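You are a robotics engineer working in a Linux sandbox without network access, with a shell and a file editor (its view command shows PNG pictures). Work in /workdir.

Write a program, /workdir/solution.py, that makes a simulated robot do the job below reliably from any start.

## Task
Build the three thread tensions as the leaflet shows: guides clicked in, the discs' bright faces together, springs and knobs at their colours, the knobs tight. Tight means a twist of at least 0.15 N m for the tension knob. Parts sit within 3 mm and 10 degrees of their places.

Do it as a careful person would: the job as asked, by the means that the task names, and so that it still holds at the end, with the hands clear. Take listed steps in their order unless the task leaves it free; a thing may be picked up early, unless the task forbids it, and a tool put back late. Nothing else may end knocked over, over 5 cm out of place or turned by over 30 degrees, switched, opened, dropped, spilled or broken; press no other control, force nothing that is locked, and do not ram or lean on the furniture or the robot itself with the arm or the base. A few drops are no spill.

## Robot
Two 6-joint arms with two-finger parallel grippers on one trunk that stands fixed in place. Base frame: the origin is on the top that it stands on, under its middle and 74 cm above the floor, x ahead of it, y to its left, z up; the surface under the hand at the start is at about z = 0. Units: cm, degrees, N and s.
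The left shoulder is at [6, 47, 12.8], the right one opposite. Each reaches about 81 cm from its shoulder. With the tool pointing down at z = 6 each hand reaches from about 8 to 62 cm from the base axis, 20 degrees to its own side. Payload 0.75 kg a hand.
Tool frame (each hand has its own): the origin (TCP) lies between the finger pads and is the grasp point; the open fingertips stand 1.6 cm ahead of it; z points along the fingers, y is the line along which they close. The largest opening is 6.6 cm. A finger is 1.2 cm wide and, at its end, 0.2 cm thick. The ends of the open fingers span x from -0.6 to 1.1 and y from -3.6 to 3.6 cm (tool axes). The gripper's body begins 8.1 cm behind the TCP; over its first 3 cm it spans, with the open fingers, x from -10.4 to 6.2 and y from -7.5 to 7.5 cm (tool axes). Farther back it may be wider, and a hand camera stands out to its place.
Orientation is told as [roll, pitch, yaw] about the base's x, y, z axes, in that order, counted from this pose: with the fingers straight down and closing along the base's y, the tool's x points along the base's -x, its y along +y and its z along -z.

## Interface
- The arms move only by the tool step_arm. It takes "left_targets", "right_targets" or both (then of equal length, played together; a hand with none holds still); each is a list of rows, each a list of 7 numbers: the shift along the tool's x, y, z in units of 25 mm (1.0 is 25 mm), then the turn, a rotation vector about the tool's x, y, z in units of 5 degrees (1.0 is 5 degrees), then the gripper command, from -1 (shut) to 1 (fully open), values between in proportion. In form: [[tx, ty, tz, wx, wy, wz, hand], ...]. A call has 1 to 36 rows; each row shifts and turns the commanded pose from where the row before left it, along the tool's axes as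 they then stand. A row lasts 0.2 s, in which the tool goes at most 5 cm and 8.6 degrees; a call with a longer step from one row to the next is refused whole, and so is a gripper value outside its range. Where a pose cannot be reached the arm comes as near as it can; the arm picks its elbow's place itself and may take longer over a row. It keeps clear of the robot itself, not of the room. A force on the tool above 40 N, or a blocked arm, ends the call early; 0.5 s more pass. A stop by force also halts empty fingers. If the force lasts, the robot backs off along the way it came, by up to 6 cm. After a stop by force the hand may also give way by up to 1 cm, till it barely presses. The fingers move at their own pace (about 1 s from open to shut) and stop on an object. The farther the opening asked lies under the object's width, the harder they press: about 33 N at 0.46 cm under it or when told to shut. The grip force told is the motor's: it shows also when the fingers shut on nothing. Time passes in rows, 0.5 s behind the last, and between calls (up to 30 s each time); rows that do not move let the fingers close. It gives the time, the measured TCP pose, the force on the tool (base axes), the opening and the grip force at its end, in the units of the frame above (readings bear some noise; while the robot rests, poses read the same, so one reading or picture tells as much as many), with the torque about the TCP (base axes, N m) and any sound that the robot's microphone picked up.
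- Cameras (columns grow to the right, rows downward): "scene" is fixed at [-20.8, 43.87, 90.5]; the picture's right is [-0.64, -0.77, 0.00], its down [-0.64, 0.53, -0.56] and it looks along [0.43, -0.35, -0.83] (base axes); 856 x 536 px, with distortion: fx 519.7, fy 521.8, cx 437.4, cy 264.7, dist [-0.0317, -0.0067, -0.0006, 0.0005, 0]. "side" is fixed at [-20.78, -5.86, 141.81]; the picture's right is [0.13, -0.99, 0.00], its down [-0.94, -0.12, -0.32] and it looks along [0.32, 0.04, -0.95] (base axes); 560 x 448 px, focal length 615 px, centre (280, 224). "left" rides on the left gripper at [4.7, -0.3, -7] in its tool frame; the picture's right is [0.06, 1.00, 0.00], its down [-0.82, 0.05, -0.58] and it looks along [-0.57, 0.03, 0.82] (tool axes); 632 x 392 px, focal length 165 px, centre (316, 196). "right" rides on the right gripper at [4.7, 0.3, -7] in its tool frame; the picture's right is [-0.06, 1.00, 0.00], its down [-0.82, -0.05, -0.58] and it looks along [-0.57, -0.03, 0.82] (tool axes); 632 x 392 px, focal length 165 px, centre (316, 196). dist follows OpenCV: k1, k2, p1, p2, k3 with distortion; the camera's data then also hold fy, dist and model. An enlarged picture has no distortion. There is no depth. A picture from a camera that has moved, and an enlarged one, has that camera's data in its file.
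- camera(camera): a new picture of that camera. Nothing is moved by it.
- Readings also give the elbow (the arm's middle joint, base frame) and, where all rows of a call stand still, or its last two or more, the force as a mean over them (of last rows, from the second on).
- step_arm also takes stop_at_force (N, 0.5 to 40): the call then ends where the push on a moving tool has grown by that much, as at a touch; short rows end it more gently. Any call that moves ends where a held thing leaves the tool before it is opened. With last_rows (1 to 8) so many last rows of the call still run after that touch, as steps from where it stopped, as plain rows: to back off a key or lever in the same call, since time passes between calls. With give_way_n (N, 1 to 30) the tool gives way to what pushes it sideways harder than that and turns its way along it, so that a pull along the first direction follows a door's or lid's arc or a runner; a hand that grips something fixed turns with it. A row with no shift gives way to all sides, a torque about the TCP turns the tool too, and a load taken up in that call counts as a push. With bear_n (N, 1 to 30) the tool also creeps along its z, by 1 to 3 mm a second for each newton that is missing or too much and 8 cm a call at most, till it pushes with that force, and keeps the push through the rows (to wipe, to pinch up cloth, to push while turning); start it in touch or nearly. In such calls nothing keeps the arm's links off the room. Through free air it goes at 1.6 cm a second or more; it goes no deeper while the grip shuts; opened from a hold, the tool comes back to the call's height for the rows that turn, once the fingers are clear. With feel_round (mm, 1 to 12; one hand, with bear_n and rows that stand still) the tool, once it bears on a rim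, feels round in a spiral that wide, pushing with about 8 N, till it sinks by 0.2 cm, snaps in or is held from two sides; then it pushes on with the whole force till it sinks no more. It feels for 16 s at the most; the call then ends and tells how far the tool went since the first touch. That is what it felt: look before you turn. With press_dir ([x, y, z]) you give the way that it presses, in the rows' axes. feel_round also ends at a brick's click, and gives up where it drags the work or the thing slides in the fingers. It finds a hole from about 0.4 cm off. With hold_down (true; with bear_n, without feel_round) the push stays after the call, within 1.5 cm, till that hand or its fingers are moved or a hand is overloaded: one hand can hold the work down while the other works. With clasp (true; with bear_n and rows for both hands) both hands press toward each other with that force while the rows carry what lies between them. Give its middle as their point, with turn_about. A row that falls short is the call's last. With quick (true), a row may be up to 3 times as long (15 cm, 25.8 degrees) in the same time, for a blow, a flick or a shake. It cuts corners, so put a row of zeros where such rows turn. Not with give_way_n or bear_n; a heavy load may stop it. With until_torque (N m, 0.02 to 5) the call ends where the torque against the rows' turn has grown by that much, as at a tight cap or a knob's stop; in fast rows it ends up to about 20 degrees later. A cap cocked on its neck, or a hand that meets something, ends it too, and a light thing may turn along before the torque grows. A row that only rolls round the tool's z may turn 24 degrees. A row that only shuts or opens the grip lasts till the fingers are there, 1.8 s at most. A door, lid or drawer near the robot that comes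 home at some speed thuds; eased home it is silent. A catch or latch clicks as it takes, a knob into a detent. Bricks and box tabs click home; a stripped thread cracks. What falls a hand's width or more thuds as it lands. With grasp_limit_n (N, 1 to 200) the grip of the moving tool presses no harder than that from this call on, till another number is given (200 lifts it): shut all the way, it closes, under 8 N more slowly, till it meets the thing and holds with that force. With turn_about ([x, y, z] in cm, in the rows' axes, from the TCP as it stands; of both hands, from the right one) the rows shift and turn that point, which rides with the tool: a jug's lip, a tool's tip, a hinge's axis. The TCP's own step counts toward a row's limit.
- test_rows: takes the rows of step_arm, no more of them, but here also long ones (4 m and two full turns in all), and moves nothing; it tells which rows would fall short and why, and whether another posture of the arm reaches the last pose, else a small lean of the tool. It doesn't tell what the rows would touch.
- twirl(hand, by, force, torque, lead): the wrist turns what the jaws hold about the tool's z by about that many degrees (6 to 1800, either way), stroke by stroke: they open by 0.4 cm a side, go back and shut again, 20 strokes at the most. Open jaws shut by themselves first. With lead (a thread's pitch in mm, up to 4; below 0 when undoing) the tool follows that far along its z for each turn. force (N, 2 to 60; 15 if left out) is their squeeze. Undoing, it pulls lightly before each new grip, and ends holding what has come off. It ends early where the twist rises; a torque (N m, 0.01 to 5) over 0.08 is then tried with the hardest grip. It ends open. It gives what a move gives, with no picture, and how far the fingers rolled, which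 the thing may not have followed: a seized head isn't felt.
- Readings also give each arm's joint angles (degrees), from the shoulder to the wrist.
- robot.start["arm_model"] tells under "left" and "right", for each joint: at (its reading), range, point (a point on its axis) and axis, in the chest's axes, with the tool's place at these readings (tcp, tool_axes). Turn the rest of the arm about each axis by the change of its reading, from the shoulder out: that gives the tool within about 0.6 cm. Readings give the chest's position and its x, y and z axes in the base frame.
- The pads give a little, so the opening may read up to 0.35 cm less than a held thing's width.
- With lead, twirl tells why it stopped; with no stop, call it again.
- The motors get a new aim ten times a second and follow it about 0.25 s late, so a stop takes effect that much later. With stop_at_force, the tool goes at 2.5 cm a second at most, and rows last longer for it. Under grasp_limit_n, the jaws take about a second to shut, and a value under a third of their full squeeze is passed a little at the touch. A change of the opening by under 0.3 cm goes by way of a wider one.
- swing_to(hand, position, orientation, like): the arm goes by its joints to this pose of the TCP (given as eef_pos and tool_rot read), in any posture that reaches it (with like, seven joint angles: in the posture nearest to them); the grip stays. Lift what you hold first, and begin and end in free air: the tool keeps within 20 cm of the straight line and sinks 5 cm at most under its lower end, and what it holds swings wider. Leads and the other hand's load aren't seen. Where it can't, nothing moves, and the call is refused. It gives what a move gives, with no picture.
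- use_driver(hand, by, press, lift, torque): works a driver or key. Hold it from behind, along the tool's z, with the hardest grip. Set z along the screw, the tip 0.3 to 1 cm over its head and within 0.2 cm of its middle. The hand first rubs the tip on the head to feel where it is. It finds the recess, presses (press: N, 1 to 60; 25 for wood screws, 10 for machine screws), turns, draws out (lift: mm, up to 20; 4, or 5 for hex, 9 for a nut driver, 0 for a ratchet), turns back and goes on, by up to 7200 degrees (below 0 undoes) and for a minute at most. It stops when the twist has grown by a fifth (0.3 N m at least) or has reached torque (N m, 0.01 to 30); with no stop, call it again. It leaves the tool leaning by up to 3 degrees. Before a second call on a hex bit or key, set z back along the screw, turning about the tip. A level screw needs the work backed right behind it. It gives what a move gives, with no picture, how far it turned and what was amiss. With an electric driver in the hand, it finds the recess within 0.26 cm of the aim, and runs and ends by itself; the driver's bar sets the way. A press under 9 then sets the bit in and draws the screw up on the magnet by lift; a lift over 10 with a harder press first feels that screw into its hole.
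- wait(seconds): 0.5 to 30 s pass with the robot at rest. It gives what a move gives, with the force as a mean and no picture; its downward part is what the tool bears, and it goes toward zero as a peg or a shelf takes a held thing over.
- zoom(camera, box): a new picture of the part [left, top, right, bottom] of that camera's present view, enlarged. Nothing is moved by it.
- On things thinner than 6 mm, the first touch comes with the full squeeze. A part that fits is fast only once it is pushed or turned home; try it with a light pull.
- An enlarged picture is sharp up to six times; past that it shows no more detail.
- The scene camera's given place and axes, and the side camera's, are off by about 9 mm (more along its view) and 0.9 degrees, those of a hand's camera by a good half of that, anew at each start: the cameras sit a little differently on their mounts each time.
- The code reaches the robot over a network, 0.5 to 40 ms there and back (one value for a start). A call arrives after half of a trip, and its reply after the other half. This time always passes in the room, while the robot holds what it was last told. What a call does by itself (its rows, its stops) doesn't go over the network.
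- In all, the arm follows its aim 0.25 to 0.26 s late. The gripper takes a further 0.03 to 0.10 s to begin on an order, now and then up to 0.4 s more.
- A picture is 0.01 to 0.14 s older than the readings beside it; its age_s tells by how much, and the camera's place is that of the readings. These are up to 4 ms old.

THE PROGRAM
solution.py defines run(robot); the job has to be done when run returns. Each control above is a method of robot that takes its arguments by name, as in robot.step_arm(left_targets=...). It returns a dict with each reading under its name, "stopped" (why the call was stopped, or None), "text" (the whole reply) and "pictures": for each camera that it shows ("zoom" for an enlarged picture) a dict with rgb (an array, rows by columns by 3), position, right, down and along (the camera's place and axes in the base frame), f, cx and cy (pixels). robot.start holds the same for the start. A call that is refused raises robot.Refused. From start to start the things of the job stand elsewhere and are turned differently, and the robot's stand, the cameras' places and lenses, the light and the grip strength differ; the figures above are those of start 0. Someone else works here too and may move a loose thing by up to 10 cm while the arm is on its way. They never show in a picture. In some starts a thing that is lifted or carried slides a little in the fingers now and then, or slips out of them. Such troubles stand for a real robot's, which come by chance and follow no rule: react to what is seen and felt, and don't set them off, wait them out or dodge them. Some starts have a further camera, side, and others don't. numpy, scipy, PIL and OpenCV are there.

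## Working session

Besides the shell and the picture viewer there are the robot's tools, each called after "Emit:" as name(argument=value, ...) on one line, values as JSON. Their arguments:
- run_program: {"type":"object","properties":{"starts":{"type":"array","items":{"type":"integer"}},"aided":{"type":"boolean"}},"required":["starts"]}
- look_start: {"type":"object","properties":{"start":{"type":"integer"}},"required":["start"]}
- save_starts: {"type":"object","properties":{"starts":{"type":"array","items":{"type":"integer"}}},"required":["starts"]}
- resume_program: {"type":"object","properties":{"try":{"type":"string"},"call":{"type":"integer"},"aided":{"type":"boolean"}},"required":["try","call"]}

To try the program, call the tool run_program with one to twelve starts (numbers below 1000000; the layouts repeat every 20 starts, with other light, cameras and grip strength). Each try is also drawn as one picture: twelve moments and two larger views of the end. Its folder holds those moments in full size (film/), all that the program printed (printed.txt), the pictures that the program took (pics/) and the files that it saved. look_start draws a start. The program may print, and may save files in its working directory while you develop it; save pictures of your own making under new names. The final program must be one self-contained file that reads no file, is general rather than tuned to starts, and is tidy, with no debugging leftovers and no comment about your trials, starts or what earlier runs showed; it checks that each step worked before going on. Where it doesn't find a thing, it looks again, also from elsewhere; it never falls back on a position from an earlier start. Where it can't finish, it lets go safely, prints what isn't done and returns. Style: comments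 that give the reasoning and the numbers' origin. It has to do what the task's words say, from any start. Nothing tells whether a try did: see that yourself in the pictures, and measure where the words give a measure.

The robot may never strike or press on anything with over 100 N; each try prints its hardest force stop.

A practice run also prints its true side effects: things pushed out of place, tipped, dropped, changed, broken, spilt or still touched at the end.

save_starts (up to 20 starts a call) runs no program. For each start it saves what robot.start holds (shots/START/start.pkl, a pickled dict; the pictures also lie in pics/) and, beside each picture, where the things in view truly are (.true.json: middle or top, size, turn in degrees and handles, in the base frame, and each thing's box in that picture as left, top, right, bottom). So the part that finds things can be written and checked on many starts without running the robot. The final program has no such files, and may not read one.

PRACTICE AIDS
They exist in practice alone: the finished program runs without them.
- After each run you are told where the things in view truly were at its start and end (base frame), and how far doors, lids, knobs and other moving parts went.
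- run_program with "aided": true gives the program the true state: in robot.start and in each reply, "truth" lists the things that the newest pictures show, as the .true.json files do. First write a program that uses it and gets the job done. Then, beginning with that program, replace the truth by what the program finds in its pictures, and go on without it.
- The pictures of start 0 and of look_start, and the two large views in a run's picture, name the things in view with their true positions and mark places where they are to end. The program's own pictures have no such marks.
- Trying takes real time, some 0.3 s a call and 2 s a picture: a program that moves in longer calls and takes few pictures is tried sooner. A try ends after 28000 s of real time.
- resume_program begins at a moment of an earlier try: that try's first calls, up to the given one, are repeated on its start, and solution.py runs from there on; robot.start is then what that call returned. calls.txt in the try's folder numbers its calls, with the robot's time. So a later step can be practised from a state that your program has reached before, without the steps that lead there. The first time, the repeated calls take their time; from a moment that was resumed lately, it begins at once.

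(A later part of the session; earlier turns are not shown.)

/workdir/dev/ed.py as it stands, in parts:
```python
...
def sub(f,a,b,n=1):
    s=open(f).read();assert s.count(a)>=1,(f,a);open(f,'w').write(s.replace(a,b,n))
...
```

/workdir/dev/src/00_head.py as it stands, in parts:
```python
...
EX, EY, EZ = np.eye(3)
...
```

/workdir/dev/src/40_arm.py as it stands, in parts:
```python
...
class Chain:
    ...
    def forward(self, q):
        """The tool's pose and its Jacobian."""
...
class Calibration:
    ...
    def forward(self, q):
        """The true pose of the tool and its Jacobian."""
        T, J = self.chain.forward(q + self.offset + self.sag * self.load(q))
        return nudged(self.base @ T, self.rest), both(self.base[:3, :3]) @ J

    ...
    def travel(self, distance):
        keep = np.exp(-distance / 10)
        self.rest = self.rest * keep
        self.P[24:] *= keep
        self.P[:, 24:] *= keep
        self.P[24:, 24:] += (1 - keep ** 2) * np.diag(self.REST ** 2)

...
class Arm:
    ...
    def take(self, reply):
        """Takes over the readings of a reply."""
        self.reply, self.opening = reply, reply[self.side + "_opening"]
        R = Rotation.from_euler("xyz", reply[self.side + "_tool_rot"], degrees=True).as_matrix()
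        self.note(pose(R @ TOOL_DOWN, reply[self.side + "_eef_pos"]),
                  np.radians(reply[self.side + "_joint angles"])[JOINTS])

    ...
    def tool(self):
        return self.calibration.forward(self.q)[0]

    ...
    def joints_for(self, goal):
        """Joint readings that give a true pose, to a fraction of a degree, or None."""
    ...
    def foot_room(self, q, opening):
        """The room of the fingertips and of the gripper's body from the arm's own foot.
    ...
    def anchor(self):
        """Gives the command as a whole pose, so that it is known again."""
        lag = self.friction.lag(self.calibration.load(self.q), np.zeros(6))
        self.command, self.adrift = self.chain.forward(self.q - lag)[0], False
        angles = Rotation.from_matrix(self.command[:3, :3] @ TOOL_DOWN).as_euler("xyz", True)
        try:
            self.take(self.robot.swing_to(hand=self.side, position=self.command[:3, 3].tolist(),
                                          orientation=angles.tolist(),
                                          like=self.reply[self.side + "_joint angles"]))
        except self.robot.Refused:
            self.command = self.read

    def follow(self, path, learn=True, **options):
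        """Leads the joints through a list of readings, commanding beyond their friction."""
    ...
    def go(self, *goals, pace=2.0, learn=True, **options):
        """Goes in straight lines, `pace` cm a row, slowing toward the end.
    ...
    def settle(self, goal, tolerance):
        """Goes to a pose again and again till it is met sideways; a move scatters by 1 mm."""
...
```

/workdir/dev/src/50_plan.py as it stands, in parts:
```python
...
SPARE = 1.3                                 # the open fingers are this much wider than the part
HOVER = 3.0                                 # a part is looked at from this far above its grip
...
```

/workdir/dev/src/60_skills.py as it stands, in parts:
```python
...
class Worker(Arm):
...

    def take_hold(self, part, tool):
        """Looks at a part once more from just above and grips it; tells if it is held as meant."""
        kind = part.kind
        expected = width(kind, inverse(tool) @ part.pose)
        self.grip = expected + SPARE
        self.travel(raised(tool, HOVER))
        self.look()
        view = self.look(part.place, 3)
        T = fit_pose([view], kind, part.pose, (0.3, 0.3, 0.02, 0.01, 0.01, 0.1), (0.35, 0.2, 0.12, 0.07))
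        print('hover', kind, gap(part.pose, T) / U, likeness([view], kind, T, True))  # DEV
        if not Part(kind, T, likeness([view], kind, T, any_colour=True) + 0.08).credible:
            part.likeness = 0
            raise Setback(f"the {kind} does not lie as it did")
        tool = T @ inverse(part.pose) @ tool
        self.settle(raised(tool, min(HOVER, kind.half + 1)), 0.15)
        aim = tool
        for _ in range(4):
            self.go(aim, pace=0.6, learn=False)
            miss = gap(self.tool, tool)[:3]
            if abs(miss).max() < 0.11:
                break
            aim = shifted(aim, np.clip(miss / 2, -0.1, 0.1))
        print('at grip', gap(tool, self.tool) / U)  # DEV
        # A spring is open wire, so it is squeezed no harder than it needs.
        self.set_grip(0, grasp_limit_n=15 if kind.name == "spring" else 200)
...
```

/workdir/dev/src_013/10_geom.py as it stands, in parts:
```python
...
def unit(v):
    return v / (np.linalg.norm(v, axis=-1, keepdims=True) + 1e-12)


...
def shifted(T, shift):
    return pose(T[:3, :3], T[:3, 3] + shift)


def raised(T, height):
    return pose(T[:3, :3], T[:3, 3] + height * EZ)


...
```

```bash
cd /workdir; cat dev/src/37_parts.py; cat dev/ed.py dev/lg.py dev/st.py dev/w.sh dev/tr.py
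```

```text
# ============================================================================ the parts
def slab(profile, thickness):
    """A piece of a guide: half of its broad side as (x, z) corners, mirrored and extruded."""
    return np.array([(a * x, b * thickness / 2, z) for x, z in profile
                     for a in (1, -1) for b in (1, -1)])


class Kind:
    """A kind of part.  Its frame lies in its middle, with z up when it is built in.

    pieces are convex bodies, rings are circles on its faces (middle, normal, radius), and
    `filled` is the least share of its silhouette that has its colour.
    """

    def __init__(self, name, colour, pieces, rings, half, filled):
        self.name, self.colour, self.filled = name, colour, filled
        self.pieces, self.rings = pieces, rings
        self.corners = np.vstack(pieces)
        self.radius, self.half = self.corners[:, 0].max(), half
        if len(pieces) == 1:        # the outline leaves out the chamfers on which the part rests
            self.corners = np.vstack([circle(self.radius, z, 12) for z in (-half, half)])

    def __str__(self):
        return f"{self.colour} {self.name}"

    def alike(self, T):
        """The poses that cannot be told from T."""
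        spins = range(0, 360, 180 if self.name == "guide" else 15)
        flips = (0, np.pi) if self.name in ("spring", "seat") and T[2, 2] < 0.5 else (0,)
        return [T @ pose(turn(flip * EX) @ turn(spin * DEG * EZ)) for flip in flips for spin in spins]


def turned_part(name, colour, profile, rings, half, filled):
    """A round part from (radius, z) pairs; a ring lies on the face on its side of the middle."""
    return Kind(name, colour, [np.vstack([circle(r, z, 32) for r, z in profile])],
                [(z * EZ, np.sign(z) * EZ, r) for r, z in rings], half, filled)


GUIDE = Kind("guide", "bright",
             [slab([(0.38, -1.45), (0.38, -0.6)], 0.47), slab([(0.69, -0.6), (0.69, -0.18)], 0.8),
              slab([(0.69, -0.18), (0.69, 1.04), (0.57, 1.33), (0.28, 1.45)], 0.5)],
             [(np.array([0, side * 0.27, 0.8]), side * EY, 0.18) for side in (1, -1)], 1.45, 0.2)
# The six discs are alike; they are told apart by the face that is up.
BRIGHT_DISC = turned_part("disc", "bright", [(1.3, -0.11), (1.3, 0)], [(0.4, 0.18)], 0.15, 0.3)
DARK_DISC = turned_part("disc", "dark", [(1.3, -0.02), (1.3, 0.13)], [(0.41, 0.12)], 0.15, 0.6)
SEAT = turned_part("seat", "dark", [(1, -0.3), (1, 0.32)], [(0.42, 0.42), (0.42, -0.42)], 0.4, 0.6)
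SPRINGS = {colour: turned_part("spring", colour, [(0.68, -0.7), (0.68, 0.71)],
                               [(0.545, 0.75), (0.545, -0.75)], 0.75, 0.35) for colour in POST_Y}
KNOBS = {colour: turned_part("knob", colour, [(1.48, -0.98), (1.39, 0.96)],
                             [(1.365, 0.97), (0.9, 1.0)], 1.1, 0.27) for colour in POST_Y}
KINDS = [*KNOBS.values(), *SPRINGS.values(), DARK_DISC, SEAT, BRIGHT_DISC, GUIDE]


def outline(view, kind, T, count=60):
    """Points on the edges that the part shows, in its own frame, and their normals in view."""
    hulls = []
    for piece in kind.pieces:
        pixels = view.pixels(placed(T, piece))
        order = cv2.convexHull(pixels.astype(np.float32), returnPoints=False)[:, 0]
        order = np.r_[order, order[0]]
        sides = np.diff(pixels[order], axis=0)
        hulls.append((piece[order], pixels[order], unit(sides[:, ::-1] * (1, -1)),
                      np.r_[0, np.linalg.norm(sides, axis=1).cumsum()]))
    spacing = max(hull[3][-1] for hull in hulls) / count
    points, normals = [], []
    for corners, _, outward, lengths in hulls:
        at = np.arange(spacing / 2, lengths[-1], spacing)
        on_hull = np.stack([np.interp(at, lengths, c) for c in corners.T], 1)
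        pixels, free = view.pixels(placed(T, on_hull)), np.ones(len(at), bool)
        for other, other_pixels, other_outward, _ in hulls:
            if other is not corners:
                free &= ((pixels[:, None] - other_pixels[1:]) * other_outward).sum(2).max(1) > 0
        points.append(on_hull[free])
        normals.append(outward[np.searchsorted(lengths, at) - 1][free])
    for middle, normal, radius in kind.rings:
        if unit(view.eye - placed(T, middle)) @ T[:3, :3] @ normal > 0.3:
            spokes = circle(1, 0, int(0.4 * count * radius / kind.radius)) @ swing(EZ, normal).T
            points.append(middle + radius * spokes)
            normals.append(view.normals(placed(T, points[-1]),
                                        np.cross(normal, spokes) @ T[:3, :3].T,
                                        spokes @ T[:3, :3].T))
    return np.vstack(points), np.vstack(normals)


def edge_agreement(view, points, normals, blur):
    """1 where the picture has an edge across a point's normal, 0 on plain or hidden ground."""
    field = sample(view.edge_field(blur), view.pixels(points).reshape(-1, len(normals), 2))
    doubled = np.c_[normals[:, 0] ** 2 - normals[:, 1] ** 2, 2 * normals.prod(1)]
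    return (field * doubled).sum(2).reshape(points.shape[:-1])


def in_sight(view, points):
    return view.shows(points) & ~view.behind_fingers(points, -0.03) & (points[:, 2] > ground(points) - 0.1)


def likeness(views, kind, T, any_colour=False):
    """How much of the part's outline the views show at this pose; 0 if the colour is wrong."""
    agreement, filled = [], []
    for view in views:
        points, normals = outline(view, kind, T)
        seen = in_sight(view, placed(T, points))
        if seen.mean() > 0.4:
            agreement.append(edge_agreement(view, placed(T, points), normals, 1)[seen].mean())
            inside = placed(T, points[seen] * np.linspace(0.5, 0.9, 5)[:, None, None])
            filled.append(sample(view.mask(kind.colour), view.pixels(inside)).mean())
    return np.mean(agreement) if agreement and (any_colour or np.mean(filled) > kind.filled) else 0.0


def fit_pose(views, kind, T, spread, reaches=(0.2, 0.12, 0.07)):
    """Draws the outline onto the pictures' edges; spread is the doubt about T (6x6 or 6)."""
    start = T
    stiffness = np.diag(1 / np.asarray(spread) ** 2) if np.ndim(spread) == 1 else np.linalg.inv(spread)
    for reach in reaches:
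        marks = []
        for view in views:
            points, normals = outline(view, kind, T)
            seen = in_sight(view, placed(T, points))
            if seen.sum() < 10:
                continue
            points, normals = points[seen], normals[seen]
            pixels = max(2, int(round(reach * view.scale(T[:3, 3]))))
            profiles = np.log(view.profiles(placed(T, points), normals, pixels + 2) + 20)
            contrast = steepness(profiles, 2)
            found, offsets = crossing(profiles, np.tanh(4 * contrast) - 0.25, 2)
            at = view.pixels(placed(T, points)) + offsets[:, None] * normals
            marks.append((view, points[found], normals[found], at[found], pixels))
        for _ in range(4):
            information, pull = stiffness.copy(), stiffness @ gap(start, T)
            for view, points, normals, at, pixels in marks:
                points = placed(T, points)
                miss = ((view.pixels(points) - at) * normals).sum(1)
                slopes = view.slopes(points, normals)
                J = np.c_[slopes, np.cross(points - T[:3, 3], slopes)]
                weight = 0.3 / (1 + (miss / max(1, pixels / 3)) ** 2)
                information, pull = information + J.T @ (J * weight[:, None]), pull + J.T @ (weight * miss)
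            T = nudged(T, -np.linalg.solve(information, pull))
    return T


def resting_ways(kind):
    """The orientations in which a part of this kind may be found."""
    if kind is GUIDE:       # standing, or lying on its collar and the end of its head
        return [turn(yaw * DEG * EZ) @ turn(tilt * DEG * EX)
                for tilt, span in ((0, 180), (96, 360)) for yaw in range(0, span, 15)]
    tilts = {"knob": (30, 60, 90), "spring": (90,), "seat": (25, 90), "disc": (25,)}[kind.name]
    ways = [turn(yaw * DEG * EZ) @ turn(tilt * DEG * EX) for tilt in tilts for yaw in range(0, 360, 20)]
    return [np.eye(3)] + ways + [turn(np.pi * EX)] * (kind.name == "knob")


def homes(kind):
    """The poses on the pegs and in the holders where such parts are kept."""
    if kind is GUIDE:
        return [pose(turn(np.pi / 2 * EZ), (HOLDER_X, -y, 1.5 + kind.half)) for y in COLUMNS]
    return [pose(p=(x, y, PEG_Z + kind.half)) for x, y in PEGS.get(kind.name, ())]


def rest_height(kind, R, spots):
    """The height of a part's middle when it is lowered onto the ground at each spot."""
    corners = kind.corners @ R.T
    lower = corners[np.argsort(corners[:, 2])[:len(corners) // 2]]
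    corners = np.vstack([corners, lower.mean(0)])           # it may lie across an edge
    return (ground(spots[..., None, :] + corners) - corners[:, 2]).max(-1)


class Part:
    """A part that has been seen, and how well the pictures bore that out."""

    def __init__(self, kind, T, likeness=1.0):
        self.kind, self.pose, self.likeness = kind, T, likeness

    @property
    def place(self):
        return self.pose[:3, 3]

    @property
    def upright(self):
        return self.pose[2, 2] > np.cos(10 * DEG)

    @property
    def on_plate(self):
        return beside_blocks(self.place)[1] < 0.7

    @property
    def at_home(self):
        return self.upright and any(abs(self.place - T[:3, 3]).max() < 0.4 for T in homes(self.kind))

    @property
    def credible(self):
        """A guide mirrors the table, so half its outline is all that it shows; on the plate,
        whose print has edges of its own, it must show more."""
        if self.kind is not GUIDE:
            return self.likeness > 0.6
        return self.likeness > (0.53 if self.on_plate else 0.33)

    def pillars(self):
        if self.kind is GUIDE:
            spots = [(x, 0, z) for x in (-0.35, 0.35) for z in (-0.4, 0.3, 1.1)] + [(0, 0, -1.1)]
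            return [(x, y, 0.4, z + 0.35) for x, y, z in placed(self.pose, spots)]
        corners = self.kind.corners @ self.pose[:3, :3].T
        return [(*self.place[:2], np.hypot(*corners.T[:2]).max(),
                 self.place[2] + corners[:, 2].max())]


def apart(points, others):
    """The distance, seen from above, from each point to the nearest of the others."""
    others = np.reshape(others, (-1, 3))
    return np.linalg.norm(points[..., None, :2] - others[:, :2], axis=-1).min(-1, initial=999)


def search(views, kind, places, radius, taken=()):
    """The likeliest such part at rest within `radius` of the places, off the taken ones."""
    spots = (level_grid(4, 0.15, 0) + np.mean(places, axis=0)).reshape(-1, 3)
    spots = spots[(apart(spots, places) < radius) & (apart(spots, taken) > 0.9)
                  & (apart(spots, np.outer(list(POST_Y.values()), EY)) > kind.radius)]
    guesses = []
    for R in resting_ways(kind) if len(spots) else []:
        spots[:, 2] = rest_height(kind, R, spots)
        T, merit = pose(R, spots.mean(0)), np.zeros(len(spots))
        for view in views:
            points, normals = outline(view, kind, T, 30)
            blur = max(1, round(0.07 * view.scale(T[:3, 3])))
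            merit += edge_agreement(view, spots[:, None] + points @ R.T, normals, blur).mean(1)
            core = view.pixels(spots[:, None] + 0.6 * points[::4] @ R.T)
            merit += 0.3 * sample(view.mask(kind.colour), core).mean(1)
        merit[spots[:, 2] > ground(spots) + np.hypot(kind.radius, kind.half)] = -9     # it would fall
        guesses.append((merit.max(), pose(R, spots[merit.argmax()])))
    guesses = [T for _, T in sorted(guesses[1:], key=lambda guess: -guess[0])[:4] + guesses[:1]]
    kept = [T for T in homes(kind)
            if apart(T[:3, 3], places) < radius + 0.5 and apart(T[:3, 3], taken) > 0.9]
    best, found = 0, Part(kind, np.eye(4), 0)
    for count, T in enumerate(kept + guesses):
        # A part that stands or lies flat has its height and tilt from the ground.
        flat = abs(T[2, 2]) < 0.15 or abs(T[2, 2]) > 0.98
        T = fit_pose(views, kind, T, (0.3, 0.3, 0.02, 0.01, 0.01, 0.3) if flat else (0.3,) * 6)
        part = Part(kind, T, likeness(views, kind, T) - (0 if flat else 0.05))
        # From one side, a part on its peg looks much like one on the mat behind the peg.
        merit = part.likeness + 0.2 * (count < len(kept) and part.at_home)
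        if merit > best:
            best, found = merit, part
    return found


def parts_in(view, wanted, fixtures):
    """The parts of the wanted kinds that a view shows outside the given pillars."""
    def strike_out(points):
        hull = cv2.convexHull(view.pixels(points).clip(-3000, 3000).astype(np.int32))
        cv2.fillConvexPoly(unexplained, hull, 0)

    # Only what has edges near it can be a part; plain grey is the plate or the robot.
    unexplained = np.float32(np.linalg.norm(view.edge_field(1), axis=2) > 0.5)
    unexplained = cv2.dilate(unexplained, np.ones((7, 7)))
    for x, y, radius, top in fixtures:
        if top > MAT_Z:
            heights = ground(np.r_[x, y]), min(top, 16)
            strike_out(np.vstack([circle(radius, z, 16) for z in heights]) + (x, y, 0))
    found = []
    for colour in (*POST_Y, "dark", "bright"):
        kinds, mask = [kind for kind in wanted if kind.colour == colour], view.mask(colour).copy()
        for _ in range(150 if kinds else 0):
            share = cv2.GaussianBlur(mask * unexplained, (0, 0), 7)
            _, most, _, pixel = cv2.minMaxLoc(share)
            if most < 0.2:
                break
            ray = np.array([view.on_level(pixel, z) for z in np.arange(6.6, 0, -0.3)])
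            height = np.minimum.accumulate(ray[:, 2] - ground(ray))
            ray = ray[(height > -1.3) & (height < 2 * max(kind.half for kind in kinds) + 0.3)]
            part = None
            if (len(ray) and view.depth(ray[0]) < 45 and ray[0, 0] < LEAFLET_X
                    and not view.behind_fingers(ray[0], 0.15)):
                taken = [part.place for part in found]
                part = max((search([view], kind, ray, 1.0, taken) for kind in kinds),
                           key=lambda part: part.likeness)
            if part and part.credible:
                found.append(part)
                strike_out(placed(part.pose, 1.15 * part.kind.corners))
            cv2.circle(mask, pixel, 20, 0, -1)
    return found


import os
os.chdir('/workdir/dev/src')
def sub(f,a,b,n=1):
    s=open(f).read();assert s.count(a)>=1,(f,a);open(f,'w').write(s.replace(a,b,n))
def between(f,a,b,new):
    s=open(f).read();i=s.index(a);j=s.index(b,i) if b else len(s);open(f,'w').write(s[:i]+new+s[j:])
import glob,pickle,sys,os
sys.path.insert(0,'/workdir/dev')
exec(''.join(open(f).read() for f in sorted(glob.glob('/workdir/dev/src/*.py'))))
from mont import mont
np.set_printoptions(precision=2,suppress=True,linewidth=200)
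U=np.array([1,1,1,DEG,DEG,DEG])
def rundir(r): return sorted(glob.glob('/workdir/runs/%s*'%r),key=len)[0]
def load(r):
    L={}
    for f in sorted(glob.glob(rundir(r)+'/log*.pkl')):
        for e in pickle.load(open(f,'rb')):L[e['n']]=e
    for side in('left','right'):
        E=[e for e in L.values() if e['name']=='camera' and e.get('side')==side]
        b=white_balance({'rgb':rgb(E[0])}) if E else np.ones(3)
        for e in L.values():
            if e.get('side')==side:e['balance']=b
    return L
def rgb(e):return cv2.imdecode(np.frombuffer(e['P']['rgb'],np.uint8),1)[...,::-1].copy()
def view(e):
    v=View({**e['P'],'rgb':rgb(e)},e['balance'],e['camera'],e['tool'],e['opening']);v.located=e.get('located');v.n=e['n'];return v
def lab(im,t):
    im=np.ascontiguousarray(im).clip(0,255).astype(np.uint8);cv2.putText(im,str(t),(5,24),0,.8,(255,0,255),2);return im
def dots(im,px,c=(255,0,255),r=1):
    for p in np.reshape(px,(-1,2)):
        if np.isfinite(p).all() and abs(p).max()<5000:cv2.circle(im,(int(round(p[0]*16)),int(round(p[1]*16))),int(r*16),c,-1,cv2.LINE_AA,4)
    return im
def sheet(ims,cols=3,scale=.75,out='/workdir/view/m1.jpg'):
    h=max(i.shape[0] for i in ims);w=max(i.shape[1] for i in ims);rows=(len(ims)+cols-1)//cols
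    M=np.zeros((rows*h,cols*w,3),np.uint8)
    for k,i in enumerate(ims):M[k//cols*h:k//cols*h+i.shape[0],k%cols*w:k%cols*w+i.shape[1]]=i
    cv2.imwrite(out,cv2.resize(M,None,fx=scale,fy=scale,interpolation=cv2.INTER_AREA)[...,::-1],[1,90])
def draw(v,kind,T,im=None,c=(255,0,255)):
    im=np.ascontiguousarray(v.rgb.clip(0,255).astype(np.uint8)) if im is None else im
    return dots(im,v.pixels(placed(T,outline(v,kind,T)[0])),c,.7)
def crop(im,p,h,s=1):
    return cv2.resize(cv2.getRectSubPix(im,(2*h,2*h),tuple(float(round(x))+.5 for x in p)),None,fx=s,fy=s,interpolation=cv2.INTER_CUBIC)
def pics(L,args):
    N=[n for n in L if 'P' in L[n]];out=[]
    for a in args:
        a=str(a)
        if '-' in a:lo,hi=map(int,a.split('-'));out+=[n for n in N if lo<=n<=hi]
        else:out.append(min(N,key=lambda n:abs(n-int(a))))
    return out
if __name__=='__main__':
    L=load(sys.argv[1]);sheet([lab(rgb(L[n]),n) for n in pics(L,sys.argv[4:])],int(sys.argv[2]),float(sys.argv[3]))

import re
def lines(r,pat):
    out=[]
    for l in open(rundir(r)+'/log.txt'):
        m=re.match(r'\[(\d+) (\d+)s\] (.*)',l)
        if m and re.search(pat,m[3]):out.append((int(m[1]),m[3]))
    return out
def nums(s):return np.array([float(x) for x in re.findall(r'-?\d+\.\d*(?:e-?\d+)?',s)])
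from lg import *
for r in sys.argv[1:]:
    print('==',r);row=''
    for n,l in lines(r,'.'):
        v=nums(l)
        if l.startswith('plan'):
            print(row);w=l.split();row='%4d %s %s %s%2.0f'%(n,w[1][:2],w[2][:4],'L' if 'left' in l else 'R',np.arccos(min(1,-v[-1]))/DEG)
        elif l.startswith('hover'):row+=' hov%.2f'%v[-1]
        elif l.startswith('hold'):row+=' |x%.2f%+.2f z%.2f m%.2f'%(v[0],v[3],v[2],v[-1])
        elif l.startswith('slid'):row+=' s(%+.2f %+.2f %+.0f %.2f)'%(v[0],v[2],v[4],v[-1])
        elif l.startswith('enter'):row+=' e%.2f'%v[0]
        elif l.startswith('lowered'):row+=' low%.2f'%v[0]
        elif l.startswith('pressed'):row+=' pr%.2f'%v[0]
        elif l.startswith('built'):row+=' B%.2f'%v[-1]
        elif l.startswith('Trying'):row+=' !'+l[14:44]
    print(row)
#!/bin/bash
echo "== $1"; awk -F'[][ ]' -v a=$2 -v b=$3 '$2>=a && $2<=b' /workdir/runs/$1/log.txt | grep -v "Not done" | sed -E 's/([0-9]\.[0-9]{2})[0-9]+/\1/g; s/ +/ /g' | cut -c1-${4:-170}
import sys;sys.path.insert(0,'/workdir/dev')
from lg import *
r=sys.argv[1]
S=pickle.load(open(rundir(r)+'/start.pkl','rb'))
L=load(r)
B=[e['base'] for e in L.values() if 'base' in e and e['side']=='right'][-1]
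seen=set()
def show(T,n):
    for t in T:
        key=(t['name'],tuple(np.round(np.array(t['centre'])/.5)))
        if any(w in t['name'] for w in sys.argv[2:]) and key not in seen:
            seen.add(key);print(n,t['name'],t['centre'],placed(B,t['centre']),t['yaw'],t['tilt'])
show(S['truth'],0)
for n,e in L.items():show(e['r'].get('truth',[]),n)
```

```bash
cd /workdir; cp -r dev/src dev/src_018; cat > /tmp/e1.py <<'EOF'
import sys;sys.path.insert(0,'/workdir/dev')
from ed import *
# 1
sub('60_skills.py','''        self.grip = expected + SPARE
        self.travel(raised(tool, HOVER))
''','''        self.grip, aside = expected + SPARE, self.side_step(tool, expected + SPARE)
        self.travel(shifted(tool, aside + HOVER * EZ))
''')
sub('60_skills.py','''        self.settle(raised(tool, min(HOVER, kind.half + 1)), 0.15)
        aim = tool
''','''        self.settle(shifted(tool, aside + min(HOVER, kind.half + 1) * EZ), 0.15)
        if aside.any():
            self.go(shifted(tool, aside), pace=0.6, learn=False)
        aim = tool
''')
sub('60_skills.py','''    def take_hold(self, part, tool):
''','''    def side_step(self, tool, opening):
        """Where the hand must come down for a grip: right by its foot the arm won't sink."""
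        q = self.joints_for(tool)
        if q is None or self.foot_room(q, opening).min() > 0.7:
            return np.zeros(3)
        way = unit(np.cross(tool[:3, 1], EZ))
        return 1.5 * way * np.sign(way @ (tool[:3, 3] - self.shoulder))

    def take_hold(self, part, tool):
''')
# 2
sub('40_arm.py','''        self.command, self.adrift = self.chain.forward(self.q - lag)[0], False
''','''        self.command = self.chain.forward(self.q - lag)[0]
''')
sub('40_arm.py','''        try:
            self.take(self.robot.swing_to(hand=self.side, position=self.command[:3, 3].tolist(),
                                          orientation=angles.tolist(),
                                          like=self.reply[self.side + "_joint angles"]))
        except self.robot.Refused:
            self.command = self.read
''','''        with contextlib.suppress(self.robot.Refused):       # then it is tried before the next move
            self.take(self.robot.swing_to(hand=self.side, position=self.command[:3, 3].tolist(),
                                          orientation=angles.tolist(),
                                          like=self.reply[self.side + "_joint angles"]))
            self.adrift = False
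''')
EOF
python3 /tmp/e1.py; bash dev/w.sh 018_start5 0 2000 | head -90
```

```text
== 018_start5
[39 102s] [('green knob', [2.3, -16.0, 2.4], 0.88), ('red knob', [2.3, -21.8, 2.4], 0.91), ('bright guide', [-12.8, -16.5, 1.4], 0.56), ('bright guide', [-12.0, -26.5, 1.
[46 130s] inspected bright guide [-15.65 9.63 1.45] 0.45 [0. 0. 0.] 0
[52 145s] inspected bright guide [-12.78 -16.54 1.45] 0.56 [-12.9 -16.57 1.46] 0.61
[52 145s] plan bright guide [-12.9 -16.57 1.46] [0.01 0. 1. ] 0.61 right [-0.06 -0.17 -0.98] None
[55 150s] hover bright guide [ 0.06 0.05 -0.01 0.22 -0.21 -2.05] 0.70
[57 153s] at grip [ 0.05 -0. 0.03 -0.04 0.01 -0.06]
[58 154s] gripped 0.5 0.5 [ 0.02 0.04 0.03 0.06 -0.01 -0.05]
[62 163s] hold [0.21 0. 1.83] [-0. -0. 0. 0. -0.28 0.01] 0.49
[62 163s] slid [-0.3 -0.01 0.34 0.23 -1. -0.12] 0.56
[64 166s] enter -0.51 [ 0.03 0.07 -0.51 0.07 -0.08 0.05]
[65 168s] pressed -0.01 True
[70 177s] built? bright guide [0.33 0.41 0.49 0.7 0.7 ]
[76 190s] inspected bright guide [ -7.8 -20.56 2.75] 0.53 [ -7.98 -20.59 2.76] 0.51
[76 190s] plan bright guide [ -7.98 -20.59 2.76] [ 0. -0.01 1. ] 0.51 right [-0.17 -0.03 -0.99] None
[79 198s] hover bright guide [ 0.09 0. -0. 0.05 -0.23 4.46] 0.71
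[81 201s] at grip [-0.09 0.02 -0.06 -0. 0.29 0.08]
[82 203s] gripped 0.49 0.5 [-0.09 -0. -0.05 -0. 0.29 0.08]
[86 211s] hold [ 0.08 -0. 1.73] [-0.08 0. 0. -0.02 -0.49 0.02] 0.0
[86 211s] slid [ 0.11 0. -0.04 -0.09 -5.13 0.01] 0.57
[90 217s] enter -0.46 [ 0.01 0.17 -0.47 0.38 -0.21 0.09]
[91 219s] pressed -0.08 True
[96 226s] built? bright guide [0.25 0.3 0.65 0.7 0.69]
[102 237s] inspected bright guide [-12. -26.49 1.45] 0.60 [-12.03 -26.52 1.46] 0.63
[102 237s] plan bright guide [-12.03 -26.52 1.46] [0.01 0.01 1. ] 0.63 right [-0.21 -0.46 -0.86] None
[106 245s] hover bright guide [ 0.05 0.02 -0. 0.04 -0.01 1.78] 0.60
[134 267s] at grip [ 0.24 0.3 1.61 -0.37 1.05 0.54]
[135 268s] gripped 0.04 0.5 [ 0.22 0.26 1.57 -0.37 1.05 0.54]
[136 269s] Trying again: the fingers missed the bright guide.
[141 276s] built? bright guide [0.18 0.18 0.17 0.07 0.07]
[148 288s] inspected bright guide [-12.03 -26.52 1.46] 0 [-12.04 -26.54 1.44] 0.67
[148 288s] plan bright guide [-12.04 -26.54 1.44] [0.01 0.01 1. ] 0.67 right [-0.2 -0.47 -0.86] None
[152 300s] hover bright guide [ 0.07 0.05 -0. -0.02 -0.07 2.73] 0.67
[179 312s] at grip [ 0.18 0.09 2.83 -0.12 0.02 -2.23]
[180 313s] gripped 0.03 0.5 [ 0.16 0.09 2.83 -0.14 -0.06 -2.28]
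[181 314s] Trying again: the fingers missed the bright guide.
[186 320s] built? bright guide [0.18 0.17 0.17 0.06 0.05]
[193 332s] inspected bright guide [-12.04 -26.54 1.44] 0 [-12.03 -26.53 1.46] 0.65
[193 332s] plan bright guide [-12.03 -26.53 1.46] [0.01 0.01 1. ] 0.65 right [-0.22 -0.46 -0.86] None
[197 342s] hover bright guide [ 0.07 -0.01 -0. -0.12 -0.24 0.6 ] 0.69
[225 354s] at grip [ 0.06 0.16 2.64 -1.81 -0.01 -1.39]
[226 355s] gripped 0.0 0.5 [ 0.07 0.2 2.61 -1.5 0.19 -1.1 ]
[227 356s] Trying again: the fingers missed the bright guide.
[232 363s] built? bright guide [0.18 0.18 0.16 0.06 0.05]
[239 375s] inspected bright guide [-12.03 -26.53 1.46] 0 [-12.04 -26.53 1.45] 0.67
[239 375s] plan bright guide [-12.04 -26.53 1.45] [0.01 0.01 1. ] 0.67 right [-0.22 -0.46 -0.86] None
[244 386s] hover bright guide [ 0.05 0.02 -0. -0.05 0.05 2.43] 0.70
[258 403s] at grip [0.02 0.1 0.08 0.82 0.16 1.31]
[259 404s] gripped 0.49 0.5 [0.01 0.14 0.08 1. 0.35 1.35]
[264 416s] hold [ 0.06 -0. 1.85] [-0.05 -0. -0. -0. -0.01 0.05] 0.0
[264 416s] slid [-0.29 -0.01 0.3 -0.36 24.24 -0.05] 0.28
[275 431s] enter 0.04 [-0.09 0.38 0.03 1.33 0.31 -0.25]
[276 433s] enter 0.07 [-0.12 0.21 0.07 0.85 0.07 -0. ]
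[277 436s] enter -0.31 [ 0.01 -0.07 -0.33 0.71 0.43 -0.3 ]
[278 438s] pressed 0.13 True
[283 447s] built? bright guide [0.44 0.2 0.47 0.48 0.48]
[285 456s] real time 624 cpu 55
```

```bash
cd /workdir; bash dev/w.sh 018_start11 0 2000 | head -90; cat dev/t_built.py
```

```text
== 018_start11
[39 104s] [('green knob', [2.4, -16.0, 2.4], 0.91), ('bright guide', [-11.4, -19.2, 0.4], 0.75), ('bright guide', [-11.4, -17.7, 1.4], 0.65), ('bright guide', [-13.5, -25
[45 124s] inspected bright guide [-11.42 -17.67 1.45] 0.64 [-11.45 -17.69 1.46] 0.65
[45 124s] plan bright guide [-11.45 -17.69 1.46] [-0. -0.01 1. ] 0.65 right [-0.17 0.01 -0.99] None
[48 129s] hover bright guide [ 0.08 0. -0. -0.01 -0.24 -0.09] 0.76
[53 136s] at grip [-0.05 0.05 -0.03 0.23 0.09 -0.08]
[54 137s] gripped 0.47 0.5 [ 0.01 0.03 -0.04 0.22 -0.01 0.12]
[59 150s] hold [ 0.18 -0. 1.75] [ 0.01 -0. -0. 0.01 0.36 -0.11] 0.60
[59 150s] slid [-0.25 -0. 0.28 0.11 -2.3 -0.06] 0.67
[67 160s] enter -0.20 [ 0. 0.05 -0.2 0.11 -0. -0.07]
[68 166s] pressed 0.15 False
[73 176s] built? bright guide [0.21 0.25 0.49 0.48 0.44]
[73 176s] Trying again: the bright guide is not seen at its place.
[77 180s] built? bright guide [0.19 0.28 0.5 0.49 0.45]
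[85 210s] inspected bright guide [3.68 6.67 5.42] 0.62 [4.4 6.39 5.41] 0.36
[91 219s] inspected bright guide [-3.01 8.25 4.37] 0.58 [-2.98 8.25 4.36] 0.37
[99 256s] inspected bright guide [-1.77 -1.01 5.42] 0.60 [-2.91 -1.59 4.37] 0.29
[113 362s] inspected bright guide [1.36 6.31 5.42] 0.68 [0.34 6.23 5.41] 0.26
[123 421s] inspected bright guide [-3.21 0.7 4.37] 0.54 [-3.21 1.16 4.37] 0.30
[141 559s] inspected bright guide [-13.53 -25.17 1.45] 0.55 [-13.41 -25.1 1.45] 0.57
[141 559s] plan bright guide [-13.41 -25.1 1.45] [-0. 0. 1.] 0.57 right [-0.16 -0.07 -0.99] None
[144 564s] hover bright guide [ 0.01 0.04 -0. 0.28 -0.17 1.39] 0.73
[146 567s] at grip [ 0.02 -0.07 0.01 -0.04 0.08 -0.02]
[147 568s] gripped 0.48 0.5 [ 0.01 -0.12 0.01 -0.26 0.09 0.01]
[152 582s] hold [0.12 0. 1.8 ] [-0.06 -0.01 0.01 0.01 -0.94 -0.01] 0.62
[152 582s] slid [-0.06 -0.01 0.11 0.26 -7.62 -0.11] 0.62
[163 599s] Trying again: the right arm was stopped: stopped in row 6 (right hand): the force on the tool passed its limit at 41 N (the readings are from after the stop); 
[168 606s] hold [ 0.06 -0.01 1.81] [-0.16 -0. -0.01 -0.05 -0.17 0.02] 0.37
[168 606s] slid [-0.11 -0. -0.04 -0. -7.7 -0.05] 0.60
[179 620s] set down [-0.01 -0.22 -0.12 -0.39 0.17 -0.2 ]
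[185 648s] built? bright guide [0.13 0.22 0.33 0.53 0.53]
[191 658s] inspected bright guide [ 9.6 -7.42 1.7 ] 0.43 [ 9.71 -7.2 1.71] 0.28
[199 693s] inspected bright guide [ 0.32 -0.57 5.42] 0.53 [ 0.23 -0.63 5.41] 0.33
[202 726s] Traceback (most recent call last):
[202 726s] real time 1133 cpu 378
from lg import *
ims=[]
for r in sorted(sum([glob.glob('/workdir/runs/%s*'%a) for a in sys.argv[1:]],[])):
    r=r.split('/')[-1];L=load(r);row=[]
    for n,l in lines(r,r'^built\? bright guide'):
        v=view(L[n]);target=min([s[1] for s in leaflet_steps()[:3]],key=lambda T:np.linalg.norm(v.pixels(T[:3,3])-v.size/2))
        def f(sp,re):
            P=[fit_pose([v],GUIDE,raised(target,h),sp,re) for h in np.arange(0,.82,.2)];m=[likeness([v],GUIDE,T) for T in P];return max(m),P[np.argmax(m)]
        a,A=f((0.04,0.04,0.08,0.01,0.01,0.02),(0.12,0.07));b,B=f((0.1,0.1,0.08,0.01,0.01,0.02),(.2,0.12,0.07))
        row.append('%.2f/%.2f%s'%(a,b,'' if v.located else '?'))
        if .3<a<.56:ims.append(lab(crop(dots(draw(v,GUIDE,target),v.pixels(BOARD_EDGES[:,:3]),(0,255,255)),v.pixels(target[:3,3]),130,1.4),'%s %d'%(r[-2:],n)))
    print(r,*row)
sheet(ims,4,1)
```

```bash
cd /workdir; cat dev/t_press.py; cd dev; python3 t_press.py 01 2>&1 | tail -70 | cut -c1-260
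```

```text
from lg import *
for r in sorted(sum([glob.glob('/workdir/runs/%s*'%a) for a in sys.argv[1:]],[])):
    r=r.split('/')[-1];L=load(r)
    for n,e in L.items():
        if 'bear_n' not in e['k'] and 'snap' not in e['r']['text']:continue
        side='left' if 'left_targets' in e['k'] else 'right';p=np.array(e['r'][side+'_eef_pos'])
        g=lambda m:[(t['centre'][2],t['tilt']) for t in L[m]['r'].get('truth',[]) if 'guide' in t['name'] and np.linalg.norm(t['centre']-p)<3.5]
        print(r[-7:],n,side[0],'SNAP' if 'snap' in e['r']['text'] else '----',(re.findall(r'touch: (.*)',e['r']['text'])+[''])[0],'F',e['r'][side+'_ft_force'],'%.1fs'%(e['r']['t']-L[n-1]['r']['t']),'r%.0f'%np.hypot(p[0]-6,abs(p[1]-(47 if side=='left' else -47))),g(n-1),g(n),g(n+1))
_start1 65 r ---- [-0.07, 0.22, -0.71] F [0.1, -0.4, 4.3] 7.5s r54 [(5.2, 1)] [(4.6, 8)] [(4.6, 0)]
_start1 92 r SNAP [0.01, -0.02, -0.08] F [0.6, 0.3, -0.1] 2.3s r49 [(5.1, 0)] [(4.5, 0)] [(4.5, 0)]
_start1 116 r SNAP [0.0, -0.1, -0.7] F [-1.1, -3.1, -2.6] 5.4s r43 [] [] []
start10 69 l SNAP [-0.16, 0.05, -0.82] F [-1.6, 2.4, -1.3] 8.6s r38 [(5.3, 0)] [(4.5, 0)] [(4.5, 0)]
start10 101 l SNAP [-0.16, 0.14, -0.74] F [0.6, -2.2, 1.3] 12.0s r44 [(5.2, 1)] [(4.5, 0)] [(4.5, 0)]
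start10 133 r ---- [-0.06, 0.03, -0.74] F [-0.4, -0.5, 2.8] 6.9s r55 [] [] []
start10 134 r SNAP  F [-0.2, -0.9, -0.5] 0.9s r55 [] [] []
start18 59 r SNAP [-0.12, -0.44, -0.85] F [-0.1, 0.1, -0.9] 10.6s r54 [(5.5, 1)] [(4.5, 0)] [(4.5, 0)]
start18 93 r SNAP [0.0, -0.23, -0.74] F [1.4, 4.2, 1.2] 3.7s r49 [] [] []
start18 151 r ---- [-0.08, 0.01, -0.68] F [3.0, 5.4, 4.4] 3.6s r43 [(5.8, 6)] [(4.6, 6)] [(4.6, 0)]
_start7 68 r SNAP [-0.02, 0.0, -0.09] F [-1.2, -4.9, -0.7] 2.4s r63 [(5.2, 0)] [(4.5, 0)] [(4.5, 0)]
_start7 99 r ---- [0.02, 0.07, -0.16] F [-3.2, -10.1, 9.1] 17.4s r56 [(5.5, 15)] [(5.3, 5)] [(5.3, 6)]
_start7 100 r ---- [0.09, -0.16, -0.02] F [2.6, 8.3, 10.4] 16.7s r56 [(5.3, 5)] [(5.3, 6)] [(4.6, 90)]
_start7 133 r SNAP [-0.01, 0.01, -0.08] F [0.5, 1.2, 1.9] 2.5s r50 [] [] []
start11 61 r ---- [-0.09, 0.06, -0.74] F [-2.9, -9.7, -1.2] 6.8s r60 [(5.2, 1)] [(4.6, 6)] [(4.6, 0)]
start11 92 r SNAP [-0.06, -0.04, -0.72] F [-1.2, 1.1, -0.1] 6.8s r53 [] [] []
start11 152 l SNAP [0.0, 0.09, -0.65] F [-0.6, 2.6, -1.0] 3.5s r50 [(5.2, 0)] [(4.5, 0)] [(4.5, 0)]
start33 66 r SNAP [-0.06, -0.08, -0.74] F [-2.9, -11.0, -5.4] 6.6s r60 [(5.2, 2)] [(4.5, 0)] [(4.5, 0)]
start33 97 r SNAP [-0.02, 0.0, -0.08] F [-1.4, -6.9, -4.2] 2.9s r54 [(5.0, 0)] [(4.5, 0)] [(4.5, 0)]
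start33 125 r SNAP [-0.03, -0.04, -0.08] F [-0.3, 1.4, 1.6] 1.8s r48 [] [] []
start40 99 l SNAP [-0.02, 0.0, -0.09] F [2.0, -3.3, 3.9] 1.9s r35 [(4.9, 1)] [(4.5, 0)] [(4.5, 0)]
start40 127 r SNAP [0.01, -0.01, -0.08] F [-3.5, -12.0, -3.9] 3.1s r61 [(5.1, 0)] [(4.5, 0)] [(4.5, 0)]
start40 157 r SNAP [0.0, 0.01, -0.08] F [0.9, 2.9, 1.9] 2.1s r54 [] [] []
start42 79 r SNAP [-0.05, -0.03, -0.65] F [2.2, 1.4, 1.0] 3.2s r57 [(5.2, 1)] [(4.5, 1)] [(4.5, 0)]
start42 111 r SNAP [-0.1, 0.03, -0.93] F [-1.3, -2.9, -1.3] 9.5s r52 [] [] []
start42 137 r SNAP [-0.04, -0.02, -0.09] F [-3.7, -3.3, -1.3] 2.5s r46 [(5.1, 1)] [(4.5, 0)] [(4.5, 0)]
start44 67 r SNAP [0.05, -0.05, -0.7] F [-0.5, -1.7, 0.3] 4.1s r52 [(5.2, 1)] [(4.5, 0)] [(4.5, 0)]
start44 94 r SNAP [-0.02, -0.03, -0.08] F [-1.0, 1.0, 0.7] 2.0s r47 [(4.9, 0)] [(4.5, 0)] [(4.5, 0)]
start44 147 r SNAP [-0.01, -0.03, -0.09] F [-1.7, -1.6, -0.9] 1.9s r41 [] [] []
start45 75 r SNAP [-0.02, 0.02, -0.09] F [1.9, 6.6, 2.4] 2.8s r48 [(4.9, 1)] [(4.5, 0)] [(4.5, 0)]
start45 104 r SNAP [-0.09, 0.0, -0.67] F [-0.7, -1.7, -1.6] 2.6s r42 [(5.2, 1)] [(4.5, 0)] [(4.5, 0)]
start46 62 r SNAP [-0.04, -0.01, -0.09] F [1.8, 4.8, 1.7] 3.1s r58 [(5.0, 0)] [(4.5, 0)] [(4.5, 0)]
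start46 89 r SNAP [-0.03, -0.01, -0.08] F [1.1, 3.4, 1.6] 2.1s r51 [] [] []
start46 114 r SNAP [-0.01, -0.04, -0.08] F [-1.8, -4.9, -1.9] 2.1s r45 [(5.1, 1)] [(4.5, 0)] [(4.5, 0)]
start49 65 r SNAP [-0.02, -0.04, -0.08] F [0.5, 2.3, 0.4] 2.2s r56 [(4.8, 0)] [(4.5, 0)] [(4.5, 0)]
start49 99 r SNAP [-0.05, -0.06, -0.66] F [-0.7, -0.3, -1.3] 4.6s r50 [(5.2, 0)] [(4.5, 0)] [(4.5, 0)]
start49 127 r SNAP [-0.02, -0.03, -0.08] F [1.1, 1.9, 0.3] 2.1s r43 [] [] []
start56 69 l ---- [-0.05, 0.0, -0.06] F [1.3, -1.8, 0.8] 2.0s r44 [(4.8, 1)] [(4.5, 0)] [(4.5, 0)]
start56 102 r ---- [0.0, 0.08, -0.79] F [-4.4, -6.8, 0.2] 8.5s r59 [(5.3, 1)] [(4.6, 7)] [(4.6, 0)]
start56 131 r SNAP [-0.02, 0.03, -0.09] F [0.2, -0.1, -0.5] 2.1s r53 [] [] []
start58 65 r SNAP [-0.06, -0.05, -0.73] F [0.0, 0.4, 0.1] 6.8s r54 [(5.2, 1)] [(4.5, 1)] [(4.5, 0)]
start58 118 r SNAP [-0.01, 0.0, -0.09] F [1.2, 6.4, 2.3] 3.0s r49 [] [] []
start58 176 r SNAP [-0.02, -0.06, -0.08] F [1.8, 3.1, 2.6] 1.8s r43 [(4.6, 2)] [(4.5, 1)] [(4.5, 0)]
start59 68 r ---- [0.0, 0.34, -0.87] F [-2.5, -13.2, -3.2] 6.3s r61 [(5.2, 1)] [(4.6, 10)] [(4.6, 0)]
start59 82 l SNAP [-0.02, 0.05, -0.09] F [-1.0, 2.7, 0.0] 1.9s r37 [(4.6, 1)] [(4.5, 0)] [(4.5, 0)]
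start59 115 r SNAP [0.0, -0.03, -0.08] F [-1.2, -1.7, -1.2] 2.0s r54 [(4.8, 0)] [(4.5, 0)] [(4.5, 0)]
start59 144 r SNAP [-0.02, 0.07, -0.88] F [2.0, 6.3, 1.4] 3.0s r48 [] [] []
start63 65 l SNAP [-0.02, 0.01, -0.08] F [2.4, -2.8, 1.8] 2.2s r46 [(5.1, 0)] [(4.5, 0)] [(4.5, 0)]
start63 96 r SNAP [-0.02, 0.01, -0.09] F [0.1, -0.5, 0.2] 1.9s r52 [(4.7, 1)] [(4.5, 0)] [(4.5, 0)]
start63 126 r SNAP [-0.04, -0.01, -0.08] F [2.5, 5.8, 3.2] 2.2s r47 [] [] []
start11 68 r ---- [-0.01, 0.14, -0.58] F [-4.7, -12.5, -1.9] 5.9s r60 [(5.2, 0)] [(4.7, 7)] [(4.6, 0)]
start11 150 r SNAP  F [-0.9, -3.3, 2.0] 2.7s r60 [] [] []
start25 71 r SNAP [-0.02, 0.06, -0.22] F [0.3, 1.2, 1.2] 2.8s r48 [(5.0, 0)] [(4.5, 0)] [(4.5, 0)]
start25 95 r SNAP [-0.01, -0.02, -0.08] F [0.6, 1.5, 1.7] 1.9s r42 [(4.8, 0)] [(4.5, 0)] [(4.5, 0)]
start25 143 r SNAP [-0.04, -0.01, -0.11] F [0.5, -0.2, 0.5] 2.1s r35 [] [] []
start25 163 r SNAP [-0.03, -0.01, -0.09] F [-0.5, -2.2, 0.3] 1.9s r35 [] [] []
start45 61 r SNAP [-0.08, -0.06, -0.67] F [-0.2, -0.2, -1.5] 4.3s r48 [(5.2, 1)] [(4.5, 0)] [(4.5, 0)]
start45 92 r SNAP [0.01, -0.02, -0.08] F [-1.0, -3.4, -1.1] 2.0s r42 [(5.0, 0)] [(4.5, 0)] [(4.5, 0)]
start45 321 r SNAP [-0.08, -0.08, -0.74] F [-1.7, -2.6, 0.6] 6.8s r35 [] [] []
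_start5 65 r SNAP [-0.01, -0.03, -0.08] F [-2.4, -5.7, -2.6] 2.0s r48 [(5.0, 0)] [(4.5, 0)] [(4.5, 0)]
_start5 91 r SNAP [0.02, 0.01, -0.13] F [-0.8, -3.5, -2.0] 2.1s r42 [(5.0, 1)] [(4.5, 0)] [(4.5, 0)]
_start5 278 r SNAP [-0.03, 0.07, -0.13] F [-2.2, -1.2, -3.3] 1.9s r35 [] [] []
start56 86 r SNAP  F [-4.6, -8.8, 3.7] 1.7s r65 [(5.2, 2)] [(4.5, 2)] [(4.5, 0)]
start56 87 r ---- [-0.06, 0.1, -0.49] F [2.6, 3.8, 1.9] 14.4s r66 [(4.5, 2)] [(4.5, 0)] [(4.5, 0)]
start56 115 r SNAP  F [-8.5, -14.8, -1.1] 2.3s r60 [(5.2, 3)] [(4.5, 2)] [(4.5, 0)]
start56 116 r ---- [-0.1, -0.08, -0.1] F [-1.7, -9.2, 5.9] 17.4s r59 [(4.5, 2)] [(4.5, 0)] [(4.5, 0)]
start56 149 r SNAP [-0.03, -0.04, -0.08] F [-1.9, -2.2, -1.7] 2.0s r53 [] [] []
start58 68 r SNAP [0.01, 0.0, -0.7] F [-0.1, 0.5, -0.2] 2.5s r54 [(5.1, 0)] [(4.5, 0)] [(4.5, 0)]
start58 100 r SNAP [0.03, -0.02, -0.09] F [1.3, 4.5, 1.6] 3.0s r49 [] [] []
start58 152 r SNAP [-0.05, -0.09, -0.66] F [0.9, 1.0, 1.4] 4.2s r43 [(5.2, 0)] [(4.5, 0)] [(4.5, 0)]
```

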